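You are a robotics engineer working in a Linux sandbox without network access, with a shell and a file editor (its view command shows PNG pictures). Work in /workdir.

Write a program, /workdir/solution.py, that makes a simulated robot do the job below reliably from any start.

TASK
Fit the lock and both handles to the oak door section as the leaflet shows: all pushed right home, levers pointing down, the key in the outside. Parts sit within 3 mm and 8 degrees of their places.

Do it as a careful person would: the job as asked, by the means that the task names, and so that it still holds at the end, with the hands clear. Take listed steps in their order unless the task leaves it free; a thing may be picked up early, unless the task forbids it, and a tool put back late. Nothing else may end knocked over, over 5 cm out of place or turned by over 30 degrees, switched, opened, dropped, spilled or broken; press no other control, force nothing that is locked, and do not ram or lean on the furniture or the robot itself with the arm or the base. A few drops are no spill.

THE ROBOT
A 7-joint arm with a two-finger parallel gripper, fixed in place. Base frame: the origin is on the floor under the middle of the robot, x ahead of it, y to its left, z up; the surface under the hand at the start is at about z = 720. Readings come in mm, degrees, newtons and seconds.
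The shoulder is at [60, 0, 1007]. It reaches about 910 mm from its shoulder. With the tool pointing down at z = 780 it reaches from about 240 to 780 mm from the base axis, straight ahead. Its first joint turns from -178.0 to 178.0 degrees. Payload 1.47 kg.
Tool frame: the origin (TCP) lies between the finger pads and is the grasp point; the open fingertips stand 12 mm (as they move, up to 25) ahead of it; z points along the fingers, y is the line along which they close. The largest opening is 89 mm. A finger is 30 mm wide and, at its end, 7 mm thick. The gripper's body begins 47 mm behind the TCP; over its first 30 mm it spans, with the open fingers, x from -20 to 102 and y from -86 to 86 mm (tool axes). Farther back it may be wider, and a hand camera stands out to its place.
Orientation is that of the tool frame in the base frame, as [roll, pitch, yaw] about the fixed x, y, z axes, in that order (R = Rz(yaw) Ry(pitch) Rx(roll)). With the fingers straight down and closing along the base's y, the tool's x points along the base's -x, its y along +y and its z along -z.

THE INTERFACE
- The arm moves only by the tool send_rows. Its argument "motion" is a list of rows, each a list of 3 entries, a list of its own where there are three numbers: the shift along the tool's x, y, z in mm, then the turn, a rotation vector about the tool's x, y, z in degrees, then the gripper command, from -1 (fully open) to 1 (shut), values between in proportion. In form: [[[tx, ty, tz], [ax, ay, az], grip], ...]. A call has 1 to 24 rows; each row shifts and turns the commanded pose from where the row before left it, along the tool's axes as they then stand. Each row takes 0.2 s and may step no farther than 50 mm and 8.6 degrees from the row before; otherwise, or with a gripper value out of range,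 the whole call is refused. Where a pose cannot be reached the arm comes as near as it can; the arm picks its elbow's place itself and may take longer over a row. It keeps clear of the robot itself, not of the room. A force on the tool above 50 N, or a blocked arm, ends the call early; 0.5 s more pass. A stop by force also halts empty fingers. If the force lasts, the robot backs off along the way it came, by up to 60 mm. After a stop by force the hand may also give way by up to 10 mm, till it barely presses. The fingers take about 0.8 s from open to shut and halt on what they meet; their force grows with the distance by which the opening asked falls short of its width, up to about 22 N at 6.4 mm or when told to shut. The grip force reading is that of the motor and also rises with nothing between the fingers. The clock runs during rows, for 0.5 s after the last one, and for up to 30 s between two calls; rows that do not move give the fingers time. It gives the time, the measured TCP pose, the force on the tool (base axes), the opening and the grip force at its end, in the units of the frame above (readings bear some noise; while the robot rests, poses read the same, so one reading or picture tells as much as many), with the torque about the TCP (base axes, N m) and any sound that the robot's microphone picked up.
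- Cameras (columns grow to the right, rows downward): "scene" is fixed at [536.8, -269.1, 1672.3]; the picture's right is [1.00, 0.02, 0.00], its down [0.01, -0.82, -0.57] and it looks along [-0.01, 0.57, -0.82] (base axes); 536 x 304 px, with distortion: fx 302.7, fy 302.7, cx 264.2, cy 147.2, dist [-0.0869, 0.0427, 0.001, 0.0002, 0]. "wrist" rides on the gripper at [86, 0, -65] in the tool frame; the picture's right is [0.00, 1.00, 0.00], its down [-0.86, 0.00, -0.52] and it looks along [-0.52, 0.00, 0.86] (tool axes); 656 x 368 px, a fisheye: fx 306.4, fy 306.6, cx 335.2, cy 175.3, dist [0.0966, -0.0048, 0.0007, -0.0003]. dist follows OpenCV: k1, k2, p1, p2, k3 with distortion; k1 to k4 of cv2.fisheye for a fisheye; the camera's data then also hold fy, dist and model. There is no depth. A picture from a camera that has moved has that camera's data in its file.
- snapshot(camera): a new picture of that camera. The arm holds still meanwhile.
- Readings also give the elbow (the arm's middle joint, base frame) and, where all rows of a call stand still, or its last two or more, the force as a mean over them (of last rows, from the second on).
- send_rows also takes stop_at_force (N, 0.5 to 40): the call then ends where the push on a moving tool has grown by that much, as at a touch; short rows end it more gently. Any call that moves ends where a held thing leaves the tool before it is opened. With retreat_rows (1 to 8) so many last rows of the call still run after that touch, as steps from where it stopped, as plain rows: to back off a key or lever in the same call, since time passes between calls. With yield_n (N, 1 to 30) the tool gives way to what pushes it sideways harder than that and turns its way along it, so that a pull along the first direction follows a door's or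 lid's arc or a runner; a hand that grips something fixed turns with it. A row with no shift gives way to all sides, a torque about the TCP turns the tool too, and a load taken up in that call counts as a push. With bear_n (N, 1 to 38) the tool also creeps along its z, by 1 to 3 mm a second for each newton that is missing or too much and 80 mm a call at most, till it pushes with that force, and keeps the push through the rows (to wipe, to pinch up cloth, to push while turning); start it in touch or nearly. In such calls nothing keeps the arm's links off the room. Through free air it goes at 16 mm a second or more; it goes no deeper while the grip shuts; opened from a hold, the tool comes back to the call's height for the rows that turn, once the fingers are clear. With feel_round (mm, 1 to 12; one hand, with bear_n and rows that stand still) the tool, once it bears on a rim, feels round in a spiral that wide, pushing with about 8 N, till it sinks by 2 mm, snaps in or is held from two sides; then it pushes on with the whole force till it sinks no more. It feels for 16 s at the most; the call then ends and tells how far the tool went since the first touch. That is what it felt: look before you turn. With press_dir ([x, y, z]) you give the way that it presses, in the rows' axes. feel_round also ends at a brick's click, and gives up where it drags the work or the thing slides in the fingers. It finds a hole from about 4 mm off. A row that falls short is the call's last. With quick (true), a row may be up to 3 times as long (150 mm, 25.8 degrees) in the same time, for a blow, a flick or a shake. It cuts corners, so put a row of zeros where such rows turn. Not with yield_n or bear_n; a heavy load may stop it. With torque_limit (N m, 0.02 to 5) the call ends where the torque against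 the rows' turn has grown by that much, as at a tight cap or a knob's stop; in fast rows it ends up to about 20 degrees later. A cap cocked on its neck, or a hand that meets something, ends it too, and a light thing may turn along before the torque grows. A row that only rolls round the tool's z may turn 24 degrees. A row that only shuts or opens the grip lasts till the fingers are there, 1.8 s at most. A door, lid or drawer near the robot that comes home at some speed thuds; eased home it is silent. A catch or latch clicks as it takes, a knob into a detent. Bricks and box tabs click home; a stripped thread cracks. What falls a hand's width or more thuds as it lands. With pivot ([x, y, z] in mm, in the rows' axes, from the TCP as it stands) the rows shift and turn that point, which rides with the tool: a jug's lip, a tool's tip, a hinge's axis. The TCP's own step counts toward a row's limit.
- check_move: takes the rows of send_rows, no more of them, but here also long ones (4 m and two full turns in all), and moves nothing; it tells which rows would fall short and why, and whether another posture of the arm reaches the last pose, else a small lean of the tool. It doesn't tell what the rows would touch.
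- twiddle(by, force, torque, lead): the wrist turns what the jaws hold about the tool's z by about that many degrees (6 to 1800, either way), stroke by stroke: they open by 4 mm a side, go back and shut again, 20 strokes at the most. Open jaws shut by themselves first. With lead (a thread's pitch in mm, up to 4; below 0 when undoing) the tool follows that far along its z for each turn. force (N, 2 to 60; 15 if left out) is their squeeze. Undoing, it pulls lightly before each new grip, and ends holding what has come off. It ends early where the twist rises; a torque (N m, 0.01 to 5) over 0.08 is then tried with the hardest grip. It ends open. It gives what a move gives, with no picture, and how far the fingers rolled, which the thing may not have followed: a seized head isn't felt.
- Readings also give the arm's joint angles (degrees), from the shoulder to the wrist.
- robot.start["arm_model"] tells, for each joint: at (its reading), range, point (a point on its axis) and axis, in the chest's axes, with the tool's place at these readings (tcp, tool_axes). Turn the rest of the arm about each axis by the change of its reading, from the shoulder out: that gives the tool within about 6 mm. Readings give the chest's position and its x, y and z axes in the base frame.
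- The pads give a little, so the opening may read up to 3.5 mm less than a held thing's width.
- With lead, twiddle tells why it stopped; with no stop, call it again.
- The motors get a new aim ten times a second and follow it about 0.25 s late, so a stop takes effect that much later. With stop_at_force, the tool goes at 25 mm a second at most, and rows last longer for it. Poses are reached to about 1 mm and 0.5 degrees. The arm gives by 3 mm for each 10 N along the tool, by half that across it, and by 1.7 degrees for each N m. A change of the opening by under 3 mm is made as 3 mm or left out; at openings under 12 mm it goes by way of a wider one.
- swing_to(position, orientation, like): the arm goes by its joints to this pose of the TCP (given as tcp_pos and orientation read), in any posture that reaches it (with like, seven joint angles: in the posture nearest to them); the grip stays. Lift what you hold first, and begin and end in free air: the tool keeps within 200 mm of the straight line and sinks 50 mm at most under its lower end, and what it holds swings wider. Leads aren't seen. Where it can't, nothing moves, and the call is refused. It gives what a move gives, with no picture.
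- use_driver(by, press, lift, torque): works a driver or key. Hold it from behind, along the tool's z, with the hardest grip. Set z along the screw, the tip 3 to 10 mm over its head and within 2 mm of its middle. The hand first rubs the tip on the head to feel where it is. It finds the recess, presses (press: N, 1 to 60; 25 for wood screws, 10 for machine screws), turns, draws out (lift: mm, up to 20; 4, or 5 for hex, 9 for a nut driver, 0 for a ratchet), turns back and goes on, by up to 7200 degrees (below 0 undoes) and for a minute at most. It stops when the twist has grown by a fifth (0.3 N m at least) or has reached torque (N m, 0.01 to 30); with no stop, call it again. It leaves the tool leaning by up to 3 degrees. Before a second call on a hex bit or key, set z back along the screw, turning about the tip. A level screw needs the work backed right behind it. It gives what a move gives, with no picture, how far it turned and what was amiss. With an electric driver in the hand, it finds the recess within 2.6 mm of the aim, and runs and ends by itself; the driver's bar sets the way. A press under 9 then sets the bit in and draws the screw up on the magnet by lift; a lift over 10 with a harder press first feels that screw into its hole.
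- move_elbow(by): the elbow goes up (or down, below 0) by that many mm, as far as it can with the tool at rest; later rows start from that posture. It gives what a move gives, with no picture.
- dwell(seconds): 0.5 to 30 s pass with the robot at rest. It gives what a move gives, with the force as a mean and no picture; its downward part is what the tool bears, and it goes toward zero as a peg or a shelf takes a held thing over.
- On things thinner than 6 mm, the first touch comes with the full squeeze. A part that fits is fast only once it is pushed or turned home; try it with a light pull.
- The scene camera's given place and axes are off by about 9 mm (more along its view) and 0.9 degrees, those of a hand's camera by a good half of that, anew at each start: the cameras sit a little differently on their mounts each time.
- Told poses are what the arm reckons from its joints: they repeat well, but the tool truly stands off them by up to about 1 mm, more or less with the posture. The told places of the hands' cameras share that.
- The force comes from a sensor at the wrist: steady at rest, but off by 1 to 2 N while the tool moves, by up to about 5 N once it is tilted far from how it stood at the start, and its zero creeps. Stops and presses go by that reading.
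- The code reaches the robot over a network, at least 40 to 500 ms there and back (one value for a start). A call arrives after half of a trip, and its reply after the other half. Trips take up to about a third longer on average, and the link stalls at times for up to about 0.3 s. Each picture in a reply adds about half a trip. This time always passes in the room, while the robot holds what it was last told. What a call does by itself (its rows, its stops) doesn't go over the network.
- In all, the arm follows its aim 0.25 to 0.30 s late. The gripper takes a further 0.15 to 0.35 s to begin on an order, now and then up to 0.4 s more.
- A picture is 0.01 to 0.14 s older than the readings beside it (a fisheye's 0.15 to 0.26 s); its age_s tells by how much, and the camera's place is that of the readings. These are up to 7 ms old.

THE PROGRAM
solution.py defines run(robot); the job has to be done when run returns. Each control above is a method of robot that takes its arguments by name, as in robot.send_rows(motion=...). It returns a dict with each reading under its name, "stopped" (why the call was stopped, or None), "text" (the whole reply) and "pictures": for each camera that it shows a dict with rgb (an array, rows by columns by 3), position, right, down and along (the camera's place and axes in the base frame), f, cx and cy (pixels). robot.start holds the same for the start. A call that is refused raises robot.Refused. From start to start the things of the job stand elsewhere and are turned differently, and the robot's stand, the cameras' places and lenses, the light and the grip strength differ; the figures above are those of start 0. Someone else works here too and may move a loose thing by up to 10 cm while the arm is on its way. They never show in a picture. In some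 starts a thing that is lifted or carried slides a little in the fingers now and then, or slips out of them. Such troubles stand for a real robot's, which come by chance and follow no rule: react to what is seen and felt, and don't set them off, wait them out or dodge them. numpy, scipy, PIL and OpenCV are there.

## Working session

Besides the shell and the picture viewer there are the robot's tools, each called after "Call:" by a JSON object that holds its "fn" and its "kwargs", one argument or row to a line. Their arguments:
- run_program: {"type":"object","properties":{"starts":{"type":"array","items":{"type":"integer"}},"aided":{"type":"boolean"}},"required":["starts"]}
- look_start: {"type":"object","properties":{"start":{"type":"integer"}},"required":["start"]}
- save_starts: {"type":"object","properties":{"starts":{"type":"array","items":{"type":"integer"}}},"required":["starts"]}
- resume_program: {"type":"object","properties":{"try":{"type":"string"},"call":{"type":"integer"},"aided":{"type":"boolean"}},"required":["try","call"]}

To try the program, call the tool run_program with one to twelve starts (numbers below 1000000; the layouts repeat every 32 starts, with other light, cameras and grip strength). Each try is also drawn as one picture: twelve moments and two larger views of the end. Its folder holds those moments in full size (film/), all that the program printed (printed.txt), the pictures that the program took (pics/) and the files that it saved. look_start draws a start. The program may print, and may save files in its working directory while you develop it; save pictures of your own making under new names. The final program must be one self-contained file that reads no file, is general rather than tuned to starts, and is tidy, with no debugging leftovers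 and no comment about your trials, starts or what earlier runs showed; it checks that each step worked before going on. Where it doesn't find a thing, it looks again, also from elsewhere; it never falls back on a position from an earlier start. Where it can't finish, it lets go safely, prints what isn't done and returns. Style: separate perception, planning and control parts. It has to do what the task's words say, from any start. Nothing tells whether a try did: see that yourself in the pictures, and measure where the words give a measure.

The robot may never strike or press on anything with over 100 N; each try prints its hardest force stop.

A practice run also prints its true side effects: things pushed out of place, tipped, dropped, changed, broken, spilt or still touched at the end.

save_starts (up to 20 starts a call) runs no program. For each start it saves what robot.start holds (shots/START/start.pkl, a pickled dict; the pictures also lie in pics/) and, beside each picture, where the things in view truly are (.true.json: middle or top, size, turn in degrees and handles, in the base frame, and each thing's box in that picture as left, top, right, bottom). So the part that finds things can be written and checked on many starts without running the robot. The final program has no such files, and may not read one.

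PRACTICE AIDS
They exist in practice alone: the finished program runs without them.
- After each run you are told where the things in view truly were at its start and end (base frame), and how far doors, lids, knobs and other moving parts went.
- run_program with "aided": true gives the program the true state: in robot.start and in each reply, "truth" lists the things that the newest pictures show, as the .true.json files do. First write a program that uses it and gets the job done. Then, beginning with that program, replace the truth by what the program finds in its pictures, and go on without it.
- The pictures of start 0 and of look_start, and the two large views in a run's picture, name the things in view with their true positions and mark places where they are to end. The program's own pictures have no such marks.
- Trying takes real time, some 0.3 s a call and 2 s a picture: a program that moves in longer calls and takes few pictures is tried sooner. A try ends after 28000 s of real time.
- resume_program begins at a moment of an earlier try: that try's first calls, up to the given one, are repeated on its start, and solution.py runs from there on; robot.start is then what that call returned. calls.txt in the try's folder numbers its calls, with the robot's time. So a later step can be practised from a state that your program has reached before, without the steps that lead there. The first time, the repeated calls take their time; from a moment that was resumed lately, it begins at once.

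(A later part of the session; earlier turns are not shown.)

```bash
cd /workdir && cat src/geo.py src/shape.py src/models.py
```

```text
import copy
import itertools
from collections import Counter
from functools import cached_property, lru_cache

import cv2
import numpy as np
from scipy.spatial.distance import cdist
from scipy.spatial.transform import Rotation

# =============================================================================
# Geometry: poses are 4x4 matrices, lengths are mm, angles are degrees
# =============================================================================

X, Y, Z = np.eye(3)


def unit(v):
    v = np.asarray(v, float)
    return v / np.maximum(np.linalg.norm(v, axis=-1, keepdims=True), 1e-12)


def pose(rotation=np.eye(3), position=(0, 0, 0)):
    T = np.zeros((4, 4))
    T[:3, :3], T[:3, 3], T[3, 3] = rotation, position, 1
    return T


def shift(x, y=None, z=None):
    return pose(position=x if y is None else (x, y, z))


def turn(axis, angle):
    return pose(cv2.Rodrigues(np.radians(angle) * np.asarray(axis, float))[0])


def twist(step):
    """The pose given by a shift and a rotation vector."""
    return pose(cv2.Rodrigues(np.radians(np.asarray(step[3:6], float)))[0], step[:3])


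def untwist(T):
    return np.r_[T[:3, 3], Rotation.from_matrix(T[:3, :3]).as_rotvec(degrees=True)]


def inv(T):
    return pose(T[:3, :3].T, -T[:3, :3].T @ T[:3, 3])


def apply(T, points):
    return np.asarray(points, float) @ T[:3, :3].T + T[:3, 3]


def frame(position, x, z):
    """The pose with this z axis whose x axis lies as near to x as it can."""
    z = unit(z)
    y = unit(np.cross(z, x))
    return pose(np.c_[np.cross(y, z), y, z], position)


def gap_between(A, B):
    """Distance and angle between two poses."""
    step = untwist(inv(A) @ B)
    return np.linalg.norm(step[:3]), np.linalg.norm(step[3:])


def blend(A, B, share):
    return A @ twist(untwist(inv(A) @ B) * share)


def heading(v):
    return np.degrees(np.arctan2(v[1], v[0]))


def level(angle):
    """The level unit vector with this heading."""
    return np.array([np.cos(np.radians(angle)), np.sin(np.radians(angle)), 0.0])


def wrap(angle):
    return (angle + 180.0) % 360.0 - 180.0
# =============================================================================
# Shapes: convex solids, with the edges that a camera sees on them
# =============================================================================

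ALONG_X = pose(np.c_[Y, Z, X])      # a sketch in (y, z), drawn out along x
ALONG_Y = pose(np.c_[X, Z, Y])      # a sketch in (x, z), drawn out along y
ALONG_Z = np.eye(4)                 # a sketch in (x, y), drawn out along z
GREY, YELLOW, RED = range(3)        # kinds of colour; oak and brass count as yellow
VIEW_DIRECTIONS = np.array([np.sqrt(1 - z * z) * level(137.5 * k) + z * Z
                            for k, z in enumerate(np.linspace(-0.995, 0.995, 200))])


def rectangle(a0, a1, b0, b1):
    return np.array([[a0, b0], [a1, b0], [a1, b1], [a0, b1]], float)


def arc(centre, radius, start=0.0, end=360.0, count=241):
    angles = np.radians(np.linspace(start, end, count))
    return np.array(centre) + radius * np.c_[np.cos(angles), np.sin(angles)]


def lift(sketch, height, plane):
    return apply(plane, np.c_[sketch, np.full(len(sketch), float(height))])


def dotted(corners, spacing):
    """Evenly spaced points on a line through these corners, and its tangents there."""
    steps = np.diff(corners, axis=0)
    run = np.r_[0, np.cumsum(np.linalg.norm(steps, axis=1))]
    count = max(1, round(run[-1] / spacing))
    at = (np.arange(count) + 0.5) / count * run[-1]
    piece = np.searchsorted(run, at) - 1
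    tangents = unit(steps[piece])
    return corners[piece] + tangents * (at - run[piece])[:, None], tangents


class Solid:
    """A convex outline drawn out from low to high."""

    def __init__(self, sketch, low, high, plane):
        sides = unit(np.roll(sketch, -1, 0) - sketch) @ np.array([[0.0, -1], [1, 0]])
        sides *= np.sign(np.sum(sides * (sketch - sketch.mean(0)), 1))[:, None]
        bottom, top = lift(sketch, low, plane), lift(sketch, high, plane)
        self.normals = np.r_[np.c_[sides, np.zeros(len(sides))], [-Z, Z]] @ plane[:3, :3].T
        self.offsets = -np.sum(self.normals * np.r_[bottom, bottom[:1], top[:1]], 1)
        self.corners = np.r_[bottom, top]
        self.centre = self.corners.mean(0)
        self.radius = np.linalg.norm(self.corners - self.centre, axis=1).max()
        self.edges = [np.array(ends) for k in range(len(sketch))
                      for ends in ((bottom[k - 1], bottom[k]), (top[k - 1], top[k]), (bottom[k], top[k]))]

    @cached_property
    def outline(self):
        spacing = np.clip(self.radius / 8, 4, 10)
        return np.concatenate([self.corners] + [dotted(ends, spacing)[0] for ends in self.edges])

    def distance(self, points):
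        """How far the points are from it at least; below zero inside."""
        return (self.normals @ points.T + self.offsets[:, None]).max(0)

    def hides(self, eye, rays, slack=0.25):
        """Which of the rays from the eye pass through it before they end."""
        rate = self.normals @ rays.T
        with np.errstate(divide="ignore", invalid="ignore"):
            at = -(self.normals @ eye + self.offsets + slack)[:, None] / rate
        return np.where(rate < 0, at, 0).max(0) < np.where(rate >= 0, at, 1).min(0)


class Shape:
    """Solids, and sample points on the edges that show in pictures."""

    def __init__(self, spacing=5.0):
        self.spacing, self.solids, self.rods, self.templates = spacing, [], [], {}
        self.points, self.tangents, self.probes = np.zeros((3, 0, 3))
        self.colours = np.zeros(0, int)

    def tint(self, colour, start, end, count=8):
        """A row of points that show this colour from any side."""
        self.probes, self.colours = np.r_[self.probes, np.linspace(start, end, count)], np.r_[self.colours, [colour] * count]
        return self

    def line(self, corners, spacing=None):
        points, tangents = dotted(np.array(corners, float), spacing or self.spacing)
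        self.points, self.tangents = np.r_[self.points, points], np.r_[self.tangents, tangents]
        return self

    def mark(self, sketch, height, plane=ALONG_Z, spacing=None):
        """A closed outline on a face."""
        return self.line(lift(np.r_[sketch, sketch[:1]], height, plane), spacing)

    def prism(self, sketch, low, high, plane=ALONG_Z, edges=True):
        self.solids.append(Solid(np.array(sketch, float), *sorted((low, high)), plane))
        for ends in self.solids[-1].edges if edges else ():
            self.line(ends)
        return self

    def box(self, x0, x1, y0, y1, z0, z1, edges=True):
        return self.prism(rectangle(x0, x1, y0, y1), z0, z1, edges=edges)

    def rod(self, centre, radius, low, high, plane, rims=(True, True)):
        """A round rod; where its sides show depends on the view."""
        self.prism(arc(centre, radius, count=17)[:-1], low, high, plane, edges=False)
        for height in itertools.compress((low, high), rims):
            self.mark(arc(centre, radius), height, plane)
        self.rods.append((plane @ shift(*centre, 0), radius, low, high))
        return self

    @cached_property
    def outline(self):
        return np.concatenate([solid.outline for solid in self.solids])

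    @cached_property
    def centre(self):
        return (self.outline.min(0) + self.outline.max(0)) / 2

    @cached_property
    def radius(self):
        return np.linalg.norm(self.outline - self.centre, axis=1).max()

    @cached_property
    def spheres(self):
        return np.array([[*solid.centre, solid.radius] for solid in self.solids])

    def edges(self, eye):
        """Edge points and their tangents for an eye at this place."""
        points, tangents = [self.points], [self.tangents]
        for plane, radius, low, high in self.rods:
            local = apply(inv(plane), eye)
            spread = np.degrees(np.arccos(min(1.0, radius / max(np.hypot(*local[:2]), 1e-6))))
            for side in (-spread, spread):
                ends = apply(plane, radius * level(heading(local) + side) + np.outer((low, high), Z))
                on_side, along = dotted(ends, self.spacing)
                points.append(on_side)
                tangents.append(along)
        return np.concatenate(points), np.concatenate(tangents)

    def template(self, view, count=64):
        """A fixed number of the edge points that show from one of the VIEW_DIRECTIONS, with their tangents."""
        if view not in self.templates:
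            eye = self.centre + 400 * VIEW_DIRECTIONS[view]
            points, tangents = self.edges(eye)
            shown = np.flatnonzero(~self.hides(eye, points) & (np.abs(tangents @ VIEW_DIRECTIONS[view]) < 0.9))
            self.templates[view] = np.stack([points, tangents])[:, shown[np.linspace(0, len(shown) - 1, count).astype(int)]]
        return self.templates[view]

    def hides(self, eye, points):
        """Which of the points lie behind a solid, seen from the eye."""
        hidden, rays = np.zeros(len(points), bool), points - eye
        towards = self.spheres[:, :3] - eye
        near = (unit(rays) @ towards.T) ** 2 > (towards ** 2).sum(1) - self.spheres[:, 3] ** 2
        for k in np.flatnonzero(near.any(0)):
            hidden[near[:, k]] |= self.solids[k].hides(eye, rays[near[:, k]])
        return hidden

    def distance(self, points, limit):
        """How near the points come to the solids, if nearer than limit."""
        points = points[np.linalg.norm(points - self.centre, axis=1) < self.radius + limit]
        near = cdist(points, self.spheres[:, :3]) < self.spheres[:, 3] + max(limit, 0)
        return min([limit] + [self.solids[k].distance(points[near[:, k]]).min() for k in np.flatnonzero(near.any(0))])


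class Thing:
    """A shape at a pose."""

    def __init__(self, shape, T):
        self.shape, self.T = shape, T

    @property
    def centre(self):
        return apply(self.T, self.shape.centre)

    def hides(self, eye, points):
        local = inv(self.T)
        return self.shape.hides(apply(local, eye), apply(local, points))

    def distance(self, points, limit):
        return self.shape.distance(apply(inv(self.T), points), limit)

    def clearance(self, other, limit):
        """The gap to another thing, if less than limit; below zero where they overlap."""
        if np.linalg.norm(self.centre - other.centre) > self.shape.radius + other.shape.radius + limit:
            return limit
        limit = self.distance(apply(other.T, other.shape.outline), limit)
        return other.distance(apply(self.T, self.shape.outline), limit)
# =============================================================================
# Models of the hand and of the things on the bench
# =============================================================================

FULL_OPENING = 88.8
BOARD_THICKNESS = 8.6
DOOR_HEIGHT = 190.0                 # from the bench to the door's upper edge


def fingertip(opening):
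    """How far the fingertips stand ahead of the TCP; they swing on an arc."""
    return np.sqrt(55.0 ** 2 - (opening / 2 - 9) ** 2) - 30


def add_fingers(shape, opening):
    tip, pad = fingertip(opening), opening / 2
    for side in (-1, 1):
        shape.box(-15, 15, side * pad, side * (pad + 7.5), tip - 42, tip, edges=False)
        shape.box(-10.5, 10.5, side * (pad + 3), side * (pad + 13), tip - 42, tip - 11, edges=False)
        link = np.array([[pad + 3, tip - 44], [pad + 21, tip - 38], [pad + 50, tip - 68], [pad + 50, tip - 88], [10, -85]])
        shape.prism(link * (side, 1), -15, 15, ALONG_X, edges=False)
    return shape


@lru_cache(maxsize=None)
def fingers_shape(opening):
    return add_fingers(Shape(), opening)


@lru_cache(maxsize=None)
def hand_shape(opening):
    """The whole hand; all but the fingers is some mm oversize."""
    shape = add_fingers(Shape(), opening)
    shape.box(-25, 25, -57, 57, -85, -44, edges=False).box(-42, 42, -54, 54, -160, -80, edges=False)
    shape.box(-63, -30, -30, 30, -130, -80, edges=False)
    shape.prism(arc((0, 0), 48, count=9)[:-1], -300, -160, edges=False)
    return shape.prism([[30, -142], [121, -113], [121, -57], [67, -57], [30, -112]], -20, 20, ALONG_Y, edges=False)


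def keyhole(centre, radius, end, half):
    """The profile of a lock cylinder, its stem towards -x."""
    neck = np.degrees(np.arcsin(half / radius))
    return np.r_[arc(centre, radius, neck - 180, 180 - neck), [[end, centre[1] + half], [end, centre[1] - half]]]


def door_shape():
    """Origin on the upper edge; x towards the spindle's end, y from the outside to the inside."""
    shape = Shape(5).tint(YELLOW, (-110, 0, -20), (110, 0, -20), 16)
    shape.box(-119.7, 119.7, -22.1, 22.1, -115.2, 0).box(-120, 120, -22, 22, -180, -115, edges=False)
    shape.box(-135, 135, -64.8, 64.8, -DOOR_HEIGHT, -179.5).mark(rectangle(-95.5, 95.5, -11.2, 11.2), 0)
    for side in (-1, 1):
        for outline in (arc((36, -50), 8.7), arc((17, -50), 3.25), arc((55, -50), 3.25), keyhole((-30, -50), 9.2, -55.3, 5.75)):
            shape.mark(outline, side * 22.1, ALONG_Y, 2.5)
        shape.mark(rectangle(-65.3, 5.3, -106.5, -88), side * 22.1, ALONG_Y)
        gusset = np.array([[22.1, -89.9], [31.9, -89.9], [60.5, -179.5], [22.1, -179.5]]) * (side, 1)
        shape.prism(gusset, 89.7, 112.2, ALONG_X).prism(gusset, -112.2, -89.7, ALONG_X)
    return shape


def board_shape(row):
    """A parts board with a lever block and two disc slots in a row at this y; origin on its top."""
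    shape = Shape(5).tint(YELLOW, (-140, 0, 0), (140, 0, 0)).tint(YELLOW, (-60, -80, 0), (-60, 80, 0))
    shape.box(-154.8, 154.8, -89.9, 89.9, -BOARD_THICKNESS, 0).box(-124.8, -85.1, row - 19.8, row + 19.8, 0, 56.5)
    shape.mark(arc((-105, row), 10.3, 22.5, 382.5, 9), 56.5, spacing=2.5)
    for x in (20, 110):
        shape.box(x - 30.1, x + 30.1, row - 13.2, row + 13.2, 0, 12.2).mark(rectangle(x - 21.9, x + 21.9, row - 5.2, row + 5.2), 12.2)
    return shape


def lock_board_shape():
    return board_shape(-45).box(-49.7, 109.9, 33.8, 66.8, 0, 28).mark(rectangle(-40.8, 101, 42.2, 58.4), 28)


def cylinder_board_shape():
    shape = board_shape(45).box(-44, -26, -56, -28, 0, 14.5, edges=False)
    for x0, x1, y in ((19, 61, -60), (19, 61, -20), (98, 128, -60), (98, 128, 0)):
        shape.box(x0, x1, y - 4, y + 4, 0, 17.5, edges=False)
    return shape


def leaflet_shape(depth, height):
    """A leaflet on its stand; origin on the bench, the printed side towards -y."""
    foot, top = -depth / 2, depth / 2 - 37
    shape = Shape(8).tint(GREY, (-200, 0, 1), (200, 0, 1))
    shape.prism([[foot, 0], [top, height], [top + 3, height - 2], [foot + 4, 0]], -210, 210, ALONG_X, edges=False)
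    shape.box(-210, 210, foot, -foot, 0, 1.5, edges=False)
    shape.line([[-210, foot, 2], [-210, top, height], [210, top, height], [210, foot, 2], [-210, foot, 2]])
    shape.line([[-210, foot + 6, 2], [-210, -foot, 2], [210, -foot, 2], [210, foot + 6, 2]])
    rib = [[-foot - 10, 2], [foot + 0.72 * (top - foot) + 4, 0.72 * height], [foot + 5, 2]]
    for x in (-126, 126):
        shape.prism(rib, x - 1, x + 1, ALONG_X, edges=False).line(lift(np.array(rib[:2]), x, ALONG_X))
    return shape


def lock_shape():
    """Origin on the middle of the faceplate, the latch towards +x."""
    shape = Shape(4).tint(GREY, (-76, 0, -1), (-46, 0, -1), 5).tint(GREY, (4, 0, -1), (22, 0, -1), 5).tint(GREY, (66, 0, -1), (76, 0, -1), 2)
    shape.tint(YELLOW, (38, 1, 5), (50, 1, 5), 6).box(-94.7, 94.7, -11, 11, -2.5, 0).box(-69.8, 69.8, -6.5, 6.5, -74, -2.5)
    shape.prism([[-6.3, 0], [6.3, 0], [6.3, 12.7], [2.5, 12.7]], 32, 56.2, ALONG_X).mark(rectangle(-38, -4.3, -4.9, 4.9), 0)
    return shape.mark(arc((-83.2, 0), 2.2), 0, spacing=2).mark(arc((83.2, 0), 2.2), 0, spacing=2)


def cylinder_shape():
    """Origin in the middle of the round part, the stem towards -x."""
    shape = Shape(2).tint(YELLOW, (-12, -25, 0), (-12, 25, 0), 16)
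    shape.rod((0, 0), 8.27, -32.8, 32.8, ALONG_Y).box(-24.6, -6.7, -32.8, 32.8, -4.87, 4.87)
    for side in (-1, 1):
        shape.line(lift(arc((0, 0), 8.27, -140, 140), side * 4.7, ALONG_Y))
        shape.mark(rectangle(-6.25, 2.3, -1.1, 1.1), side * 32.8, ALONG_Y, 1)
    return shape


def spindle_shape():
    shape = Shape(4).tint(GREY, (0, -48, 0), (0, 48, 0), 12)
    section = np.concatenate([np.array([[4, -3.2], [4, 3.2]]) @ turn(Z, angle)[:2, :2].T for angle in range(0, 360, 90)])
    shape.prism(section, -53.8, 53.8, ALONG_Y, edges=False).box(-2.9, 2.9, -54.9, 54.9, -2.9, 2.9, edges=False)
    for plane, side in itertools.product((ALONG_Z, ALONG_Z @ turn(Y, 90)), (-1, 1)):
        shape.mark(rectangle(-3.2, 3.2, -53.8, 53.8), side * 4, plane)
    for side in (-1, 1):
        shape.mark(rectangle(-2.9, 2.9, -2.9, 2.9), side * 54.9, ALONG_Y, 2)
    return shape


def plate_shape():
    shape = Shape(2.5).tint(GREY, (-12, 0, 15), (12, 0, 15), 6).tint(GREY, (-12, 0, -15), (12, 0, -15), 6)
    shape.rod((0, 0), 24.7, -4.8, 4.8, ALONG_Y)
    for y in (-4.8, 4.8):
        shape.mark(keyhole((7.6, 0), 9.45, -17, 6), y, ALONG_Y)
    return shape


def rose_shape():
    """Origin on the face that meets the door, the pegs towards +y."""
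    shape = Shape(2.5).tint(GREY, (-12, -5, 15), (12, -5, 15), 6).tint(GREY, (-12, -5, -15), (12, -5, -15), 6)
    shape.rod((0, 0), 24.7, -9.8, 0, ALONG_Y)
    for x in (-19.2, 19.2):
        shape.rod((x, 0), 2.75, 0, 12.4, ALONG_Y)
    return shape.mark(arc((0, 0), 7.1), 0, ALONG_Y).mark(arc((0, 0), 7.1), -9.8, ALONG_Y)


def lever_shape():
    """Origin at the socket's mouth, which faces +y; the grip points along -z."""
    shape = Shape(3).tint(GREY, (0, -6, 0), (0, -50, 0), 5).tint(GREY, (0, -46.6, -12), (0, -46.6, -108), 10)
    shape.rod((0, 0), 9.3, -58.3, 0, ALONG_Y).rod((0, -46.6), 9.1, -114.5, -9.3, ALONG_Z, (True, False))
    return shape.mark(rectangle(-4.4, 4.4, -4.4, 4.4), 0, ALONG_Y, 2)


def key_shape():
    """Origin at the shoulder, the blade towards +y."""
    corners = (((7, -5.5), 0), ((-7, -5.5), 90), ((-7, -21.4), 180), ((7, -21.4), 270))
    bow = np.concatenate([arc(centre, 5.45, angle, angle + 90, 4) for centre, angle in corners])
    shape = Shape(2).tint(RED, (-7, -6, 0), (-7, -21, 0)).tint(RED, (7, -6, 0), (7, -21, 0)).prism(bow, -3.9, 3.9, edges=False)
    for z in (-3.9, 3.9):
        shape.mark(bow, z).mark(arc((0, -19.7), 2.1), z)
    shape.box(-4.3, 4.4, 0, 25.4, -1, 1, edges=False).line([[4.5, 0, 0], [4.5, 4, 0]])
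    return shape.line([[-4.3, 0, 0], [-4.3, 22.4, 0], [0, 25.4, 0]])
```

```bash
cd /workdir && cat src/cam.py src/fit.py src/kinds.py
```

```text
# =============================================================================
# Perception: pictures, and fitting shapes to the edges in them
# =============================================================================

EDGE_WAYS = 8                       # edges are sorted into so many directions
BORDER = 100                        # blank pixels round the maps of edges


class Mount:
    """Where the hand camera sits in the tool frame; fits correct it."""

    def __init__(self, T):
        self.T = T


class Picture:
    """A picture of the hand camera, with the tool's pose and opening at that moment."""

    def __init__(self, data, tool, opening, mount):
        self.rgb, self.tool, self.mount = data["rgb"], tool, mount
        self.blinds = [Thing(fingers_shape(round(opening)), tool)]
        self.focal, self.centre = np.array([data["f"], data["fy"]]), np.array([data["cx"], data["cy"]])
        self.distortion = [float(k) for k in data["dist"]]
        self.size = np.array(self.rgb.shape[1::-1])
        opponent = np.array([[0.33, 0.34, 0.33], [0.8, -0.8, 0], [0.45, 0.45, -0.9]], np.float32)
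        tones = self.rgb.astype(np.float32) @ opponent.T
        self.tones = cv2.GaussianBlur(tones * np.float32(140 / np.percentile(tones[..., 0], 75)), (0, 0), 0.6)
        self.explain([])

    def move_to(self, tool):
        self.tool, self.blinds = tool, [Thing(blind.shape, tool @ inv(self.tool) @ blind.T) for blind in self.blinds]

    def in_tool_frame(self, things):
        """The same picture with the tool at the origin; the things hide in it what they hid."""
        twin = copy.copy(self)
        twin.blinds = [*self.blinds, *things]
        twin.move_to(np.eye(4))
        return twin

    @property
    def camera(self):
        return self.tool @ self.mount.T

    @property
    def eye(self):
        return self.camera[:3, 3]

    def pixels(self, local):
        """Pixels of points that are given in the camera's frame."""
        off_axis = np.hypot(local[..., 0], local[..., 1]) + 1e-9
        angle = np.arctan2(off_axis, local[..., 2])
        (k1, k2, k3, k4), square = self.distortion, angle * angle
        radius = angle * (1 + square * (k1 + square * (k2 + square * (k3 + square * k4))))
        return local[..., :2] * (radius / off_axis)[..., None] * self.focal + self.centre

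    def project(self, points):
        return self.pixels(apply(inv(self.camera), points))

    def sample(self, pixels):
        pixels = np.ascontiguousarray(pixels, np.float32)
        return cv2.remap(self.tones, pixels, None, cv2.INTER_LINEAR, borderMode=cv2.BORDER_REPLICATE)

    def visible(self, points, things):
        """Which points are in the picture, with neither the fingers nor one of the things before them."""
        pixels = self.project(points)
        seen = np.all((pixels >= 3) & (pixels <= self.size - 4), -1)
        things, eye = [*self.blinds, *things], self.eye
        towards = np.array([thing.centre for thing in things]) - eye
        near = (unit(points[seen] - eye) @ towards.T) ** 2 > (towards ** 2).sum(1) - [thing.shape.radius ** 2 for thing in things]
        for thing in itertools.compress(things, near.any(0)):
            seen[seen] = ~thing.hides(eye, points[seen])
        return seen

    def explain(self, things):
        """From now on, searches pass over the edges that these things account for."""
        self.free, self.maps = np.ones(self.rgb.shape[:2], np.uint8), {}
        for thing in [*self.blinds, *things]:
            for solid in thing.shape.solids:
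                outline = apply(inv(self.camera) @ thing.T, solid.outline)
                backdrop = thing.shape.radius > 150 and np.ptp(solid.corners[:, 2]) < 30     # parts may stand before it
                if not backdrop and outline[:, 2].min() > 5:
                    cv2.fillConvexPoly(self.free, cv2.convexHull(self.pixels(outline).astype(np.int32)), 0)
            points = apply(thing.T, thing.shape.points)
            for u, v in self.project(points[self.visible(points, [thing])]).astype(int):
                cv2.circle(self.free, (u, v), 2, 0, -1)
        self.free = cv2.erode(self.free, np.ones((5, 5)))

    def evidence(self, scale):
        """Maps, shrunk by scale: of unexplained edges in each direction, and of how ill each colour suits."""
        if scale not in self.maps:
            tones, free = (cv2.resize(image, None, fx=1 / scale, fy=1 / scale, interpolation=cv2.INTER_AREA)
                           for image in (self.tones, self.free.astype(np.float32)))
            gx, gy = (cv2.Scharr(tones, -1, *way, scale=1 / 16) for way in ((1, 0), (0, 1)))
            doubled = ((gy - 1j * gx) ** 2).sum(2) / (np.abs(tones[..., 0]) / 120 + 0.15)
            strength = free ** 2 * np.abs(doubled) / (np.abs(doubled) + 14.0 ** 2)
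            layers = [strength * np.cos(np.angle(doubled) - 2 * np.pi * k / EDGE_WAYS).clip(0) ** 2 for k in range(EDGE_WAYS)]
            layers = np.array([cv2.GaussianBlur(cv2.dilate(layer, np.ones((3, 3))), (0, 0), 0.8) for layer in layers])
            layers = np.r_[layers - 0.8 * layers.mean(0), -2 * free * np.moveaxis(colour_misfit(tones), -1, 0)]
            self.maps[scale] = np.pad((60 * layers).astype(np.int8), ((0, 0), (BORDER, BORDER), (BORDER, BORDER)))
        return self.maps[scale]


def colour_misfit(tones):
    """From 0 to 1, how ill these tones suit GREY, YELLOW and RED."""
    red, yellow = (tones[..., k] / (tones[..., 0] + 15) for k in (1, 2))
    return np.stack([(yellow - 0.25) / 0.2, (0.3 - yellow) / 0.15, (0.45 - red) / 0.2], -1).clip(0, 1)


class Edges:
    """A thing's visible edge points in one picture, each with the steps in tone across it."""

    def __init__(self, picture, thing, things, reach):
        self.picture, self.thing = picture, thing
        points, tangents = thing.shape.edges(apply(inv(thing.T), picture.eye))
        seen = picture.visible(apply(thing.T, points), things)
        pixels = picture.project(apply(thing.T, points))
        along = picture.project(apply(thing.T, points + tangents)) - pixels
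        seen &= np.linalg.norm(along, axis=1) > 0.15
        self.rounded = np.flatnonzero(seen) >= len(thing.shape.points)
        self.points, self.origin, along = points[seen], pixels[seen], unit(along[seen])
        self.normals = along @ np.array([[0.0, 1], [-1, 0]])
        self.offsets, self.strengths = np.zeros((2, len(self.points), 4))
        if len(self.points):
            self.find_steps(along, reach)

    def smeared(self, lines, along, shifts):
        """The mean tones on these lines of pixels as they are shifted along the edge."""
        pixels = lines + np.reshape(shifts, (-1, 1, 1, 1)) * along[:, None]
        return self.picture.sample(pixels.reshape(-1, *lines.shape[1:])).reshape(*pixels.shape[:3], 3).mean(0)

    def find_steps(self, along, reach):
        across = np.arange(-reach - 1.5, reach + 1.6, 0.5)
        lines = self.origin[:, None] + across[:, None] * self.normals[:, None]
        profile = self.smeared(lines, along, (-1.3, 0, 1.3))
        light = np.abs(profile[..., :1]) / 120 + 0.15
        change = profile[:, 2:] - profile[:, :-2]
        if self.rounded.any():              # polished rods have highlights within, so their sides are told by hue
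            wide = self.smeared(lines[self.rounded], along[self.rounded], np.arange(-4.5, 5, 1.5))
            hue = wide / (wide[..., :1] + 15)
            change[self.rounded, :, 1:] = 600 * light[self.rounded, 1:-1] * (hue[:, 2:, 1:] - hue[:, :-2, 1:])
            change[self.rounded, :, 0] *= 0.2
        step = np.linalg.norm(change / np.sqrt(light[:, 1:-1]), axis=2)
        before, at, after = step[:, :-2], step[:, 1:-1], step[:, 2:]
        peaks = np.where((at > before) & (at >= after) & (at > 3.0), at, 0)
        place = across[2:-2] + 0.25 * (before - after) / np.minimum(before - 2 * at + after, -1e-6)
        best = np.argsort(-peaks, 1)[:, :4]
        self.offsets = np.take_along_axis(place, best, 1).clip(-reach - 1, reach + 1)
        self.strengths = np.take_along_axis(peaks, best, 1)

    def misses(self, spread):
        """Each point's way in pixels to its likeliest step, and the trust in that step."""
        moved = np.sum((self.picture.project(apply(self.thing.T, self.points)) - self.origin) * self.normals, 1)
        ways = self.offsets - moved[:, None]
        trust = self.strengths ** 2 / (self.strengths ** 2 + 8.0 ** 2) * np.exp(-0.5 * (ways / spread) ** 2)
        best = np.argmax(trust * self.strengths ** 0.5, 1)[:, None]
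        return np.take_along_axis(ways, best, 1)[:, 0], np.take_along_axis(trust, best, 1)[:, 0]

    def slopes(self, about):
        """How the points move across their edges with a twist of the thing in the frame about, and of the camera."""
        points = apply(inv(about) @ self.thing.T, self.points)
        to_camera = inv(self.picture.camera) @ about
        local = apply(to_camera, points)
        rate = np.sum((self.picture.pixels(local[:, None] + 0.01 * np.eye(3)) - self.picture.pixels(local)[:, None])
                      * self.normals[:, None], 2) / 0.01
        own = rate @ to_camera[:3, :3]
        return np.c_[own, np.radians(np.cross(points, own)), -rate, -np.radians(np.cross(local, rate))]
def fit(things, pictures, others, give, reaches, about=None, mount_give=(1e-4,) * 6):
    """Move the things, as one body, until their edges lie on those in the pictures.

    give tells how far they may be from where they are now: six spreads along and about the axes of the
    frame about, or else the base's axes. With mount_give, the camera's place on the hand is corrected too.
    """
    about, mount = shift(things[0].centre) if about is None else about, pictures[0].mount
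    stiffness, drift = 1 / np.r_[give, mount_give] ** 2.0, np.zeros(12)
    for reach in reaches:
        found = [Edges(picture, thing, [*things, *others], reach) for picture in pictures for thing in things]
        for spread in np.geomspace(0.7 * reach, max(0.25 * reach, 0.6), 4):
            H, g = np.diag(stiffness), -stiffness * drift
            for edges in (edges for edges in found if len(edges.points)):
                ways, trust = edges.misses(spread)
                J = edges.slopes(about)
                weighted = J.T * trust / max(0.7, 0.5 * spread) ** 2
                H, g = H + weighted @ J, g + weighted @ ways
            step = np.linalg.solve(H, g)
            for thing in things:
                thing.T = about @ twist(step[:6]) @ inv(about) @ thing.T
            about, mount.T, drift = about @ twist(step[:6]), mount.T @ twist(step[6:]), drift + step


def support(thing, pictures, others=()):
    """From 0 to 1, how well the pictures bear the thing out, by its edges and its colour."""
    others = [other for other in others if other is not thing]
    trust, misfit = [], [np.zeros(1)]
    probes = apply(thing.T, thing.shape.probes)
    for picture in pictures:
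        trust.append(Edges(picture, thing, [thing, *others], 2).misses(1.0)[1])
        tones = picture.sample(picture.project(probes)[None])[0]
        misfit.append(colour_misfit(tones)[range(len(probes)), thing.shape.colours][picture.visible(probes, others)])
    trust = np.concatenate(trust)
    return trust.sum() / (len(trust) + 20) * (1 - 0.6 * np.concatenate(misfit).mean())


def best_pictures(points, pictures, others, count):
    """For each point, the pictures that show it best: near, and not at their rim."""
    costs = []
    for picture in pictures:
        off_centre = np.abs(picture.project(points) / picture.size - 0.5).max(1)
        cost = np.linalg.norm(points - picture.eye, axis=1) * (1 + 8 * (off_centre - 0.4).clip(0))
        costs.append(np.where(picture.visible(points + 12 * Z, others), cost, np.inf))
    return [[pictures[k] for k in np.argsort(cost)[:count] if cost[k] < 800] for cost in np.transpose(costs)]


def match(shape, poses, spot, moves, picture):
    """How well the shape matches the picture, for each move away from spot and each of the poses there."""
    centres = spot + poses[:, :3, :3] @ shape.centre + poses[:, :3, 3]
    middle = centres.mean(0)
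    views = np.argmax(np.einsum("nji,nj->ni", poses[:, :3, :3], picture.eye - centres) @ VIEW_DIRECTIONS.T, 1)
    points, tangents = np.stack([shape.template(view) for view in views], 1) @ poses[:, :3, :3].transpose(0, 2, 1)
    probes = shape.probes @ poses[:, :3, :3].transpose(0, 2, 1)
    points = np.concatenate([points, probes], 1) + spot + poses[:, None, :3, 3]
    pixels = picture.project(points)
    along = picture.project(points[:, :tangents.shape[1]] + tangents) - pixels[:, :tangents.shape[1]]
    layer = np.round(np.arctan2(along[..., 1], along[..., 0]) / np.pi * EDGE_WAYS).astype(int) % EDGE_WAYS
    layer = np.c_[layer, np.tile(EDGE_WAYS + shape.colours, (len(poses), 1))]
    scale = int(np.clip(round(search_step(shape) * picture.focal[0] / np.linalg.norm(middle - picture.eye) / 2.4), 1, 5))
    maps = picture.evidence(scale)
    cell = np.clip(np.round((pixels + 0.5) / scale - 0.5).astype(int) + BORDER, 0, np.array(maps.shape[:0:-1]) - 1)
    index = np.ravel_multi_index((layer, cell[..., 1], cell[..., 0]), maps.shape)
    steps = np.round((picture.project(middle + moves) - picture.project(middle)) / scale).astype(int) @ (1, maps.shape[2])
    return np.array([maps.take(index + step, mode="clip").sum(1) for step in steps]) / (60 * tangents.shape[1])


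def search_step(shape):
    return np.clip(shape.radius / 12, 3.75, 15)


def search(shape, poses, spots, pictures, others, count=24):
    """The likeliest poses of the shape, each one of the given poses moved to within CELL / 2 of a spot."""
    steps = round(CELL / search_step(shape))
    moves = np.array([(a, b, 0) for a, b in itertools.product(((np.arange(steps) + 0.5) / steps - 0.5) * CELL, repeat=2)])
    height = np.mean(poses[:, 2, :3] @ shape.centre + poses[:, 2, 3])
    found = []
    for spot, views in zip(spots, best_pictures(spots + height * Z, pictures, others, 4)):
        if views:
            scores = sum(match(shape, poses, spot, moves, picture) for picture in views) / (len(views) + 0.5)
            for k in np.argsort(-scores.max(0))[:8]:
                found.append((scores[:, k].max(), shift(spot + moves[scores[:, k].argmax()]) @ poses[k]))
    chosen = []
    for _, T in sorted(found, key=lambda entry: -entry[0])[:60 * count]:
        steps = (inv(T) @ np.array(chosen).reshape(-1, 4, 4))[:, :3]
        gaps = np.linalg.norm(steps @ np.r_[shape.centre, 1] - shape.centre, axis=1)
        crowded = np.sum(gaps < shape.radius) >= 5
        alike = np.any((gaps < 2 * search_step(shape)) & (np.trace(steps, axis1=1, axis2=2) > 2.88))
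        if not crowded and not alike and all(other.distance(apply(T, shape.outline), 0) > -9 for other in others):
            chosen.append(T)
        if len(chosen) == count:
            break
    return chosen


CELL = 60.0


def resting(shape, attitudes, step, span=360):
    """Poses of the shape at rest on z = 0 with its centre over the origin, turned round in steps."""
    poses = []
    for attitude in attitudes:
        centre = apply(attitude, shape.centre)
        grounded = shift(-centre[0], -centre[1], -apply(attitude, shape.outline)[:, 2].min()) @ attitude
        poses += [turn(Z, angle) @ grounded for angle in np.arange(0, span, step)]
    return np.array(poses)


def spots_round(centre, radius):
    steps = np.arange(-(radius // CELL), radius // CELL + 1) * CELL
    return np.array([centre + (a, b, 0) for a, b in itertools.product(steps, steps) if np.hypot(a, b) <= radius])
class Kind:
    """A kind of thing: its shape, how it may lie, and where it belongs in the door.

    twins are turns that leave the shape as it is, doubts are moves after which it looks much the same.
    A part goes in along entry, in its own frame, on or into its anchor; a through part may go either way.
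    A wheel can stand anywhere on its rim.
    """

    def __init__(self, name, shape, attitudes=(np.eye(4),), twins=(), doubts=(), homes=(), holders=None,
                 entry=Y, anchor=None, through=False, wheel=False):
        self.name, self.shape, self.attitudes, self.doubts, self.homes = name, shape, attitudes, doubts, homes
        self.twins, self.holders = [np.eye(4), *twins], holders or {}
        self.entry, self.anchor, self.through, self.wheel = entry, anchor, through, wheel

    @cached_property
    def rests(self):
        return resting(self.shape, self.attitudes, np.clip(600 / self.shape.radius, 5, 15))

    def levelled(self, T):
        """The poses near T in which the thing rests as it does on a level top or in a holder."""
        ups = np.array([twin[:3, :3] @ attitude[2, :3] for attitude in (*self.attitudes, np.eye(4)) for twin in self.twins])
        if self.wheel:
            ups = np.r_[ups[np.abs(ups[:, 1]) > 0.1], [unit(T[2, :3] * (1, 0, 1))]]
        swings = np.cross(np.unique(ups[ups @ T[2, :3] > 0.96].round(4), axis=0), T[2, :3])
        return [T @ shift(self.shape.centre) @ twist([0, 0, 0, *np.degrees(swing)]) @ shift(-self.shape.centre) for swing in swings]


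def both_faces(home):
    """A home on the door's outside, and the one opposite."""
    return [home, shift(home[:3, 3] * (1, -1, 1)) @ turn(Z, 180)]


def either_way(axis, *lengths):
    return [shift(sign * length * axis) for length in lengths for sign in (-1, 1)]


def common_holders(row):
    """Poses, on a board, of parts in the holders that both boards have."""
    return {LEVER: [shift(-105, row, 115) @ turn(Z, a) @ shift(0, 46.6, 0) for a in range(0, 360, 15)],
            PLATE: [shift(20, row, 25.4) @ turn(Z, a) for a in (0, 180)],
            ROSE: [shift(110, row, 25.4) @ turn(Z, a) @ shift(0, 4.9, 0) for a in (0, 180)]}


LOCK = Kind("lock", lock_shape(), [np.eye(4), turn(X, 86.5), turn(X, -86.5)], doubts=[turn(Z, 180)], homes=[np.eye(4)], entry=-Z)
CYLINDER = Kind("cylinder", cylinder_shape(), [turn(Y, -8)], [turn(X, 180)], homes=[shift(-30, 0, -50)], through=True)
SPINDLE = Kind("spindle", spindle_shape(), doubts=either_way(Y, 5), homes=[shift(36, 0, -50)], through=True,
               twins=[turn(Z, a) @ turn(Y, b) for a in (0, 180) for b in (0, 90, 180, 270)][1:])
PLATE = Kind("keyhole plate", plate_shape(), [turn(X, 90), *(turn(Y, a) for a in range(-90, 91, 45))], [turn(X, 180)],
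             [turn(Y, a) for a in range(45, 360, 45)], [shift(-38, -27, -50), shift(-38, 27, -50) @ turn(X, 180)],
             anchor=CYLINDER, wheel=True)
ROSE = Kind("rose", rose_shape(), [turn(X, 90), turn(X, -60), *(turn(Y, a) for a in range(0, 180, 45))], [turn(Y, 180)],
            [shift(0, -9.8, 0) @ turn(Z, 180), *(turn(Y, a) for a in range(30, 180, 30))], both_faces(shift(36, -22, -50)),
            wheel=True)
LEVER = Kind("lever", lever_shape(), [turn(Y, 90), turn(Y, -90)], homes=both_faces(shift(36, -32, -50)),
             doubts=either_way(Y, 7) + either_way(Z, 7, 15), anchor=SPINDLE)
KEY = Kind("key", key_shape(), twins=[turn(Y, 180)], homes=[shift(-32, -33, -50)], anchor=CYLINDER)
PARTS = LOCK, LEVER, CYLINDER, SPINDLE, KEY, PLATE, ROSE       # the easiest to tell apart come first

DOOR = Kind("door", door_shape(), doubts=[turn(Z, 180), *either_way(X, 12, 24)])
BOARDS = (Kind("lock board", lock_board_shape(),
               holders={**common_holders(-45), LOCK: [shift(30, 50, 74) @ turn(Z, a) for a in (0, 180)]}),
          Kind("cylinder board", cylinder_board_shape(),
               holders={**common_holders(45), CYLINDER: [shift(48.1, -40, 22.8)], SPINDLE: [shift(115, -30, 18.4)],
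                        KEY: [shift(-35, -26.7, 18.6)]}))
LEAFLETS = tuple(Kind("leaflet", leaflet_shape(*size), doubts=either_way(Y, 12, 25)) for size in ((235, 236), (193, 265)))


class Item(Thing):
    """A thing of a known kind, with how well the last pictures bore it out, and its home once it is fitted."""

    def __init__(self, kind, T):
        super().__init__(kind.shape, T)
        self.kind, self.support, self.home = kind, 0.0, None
```

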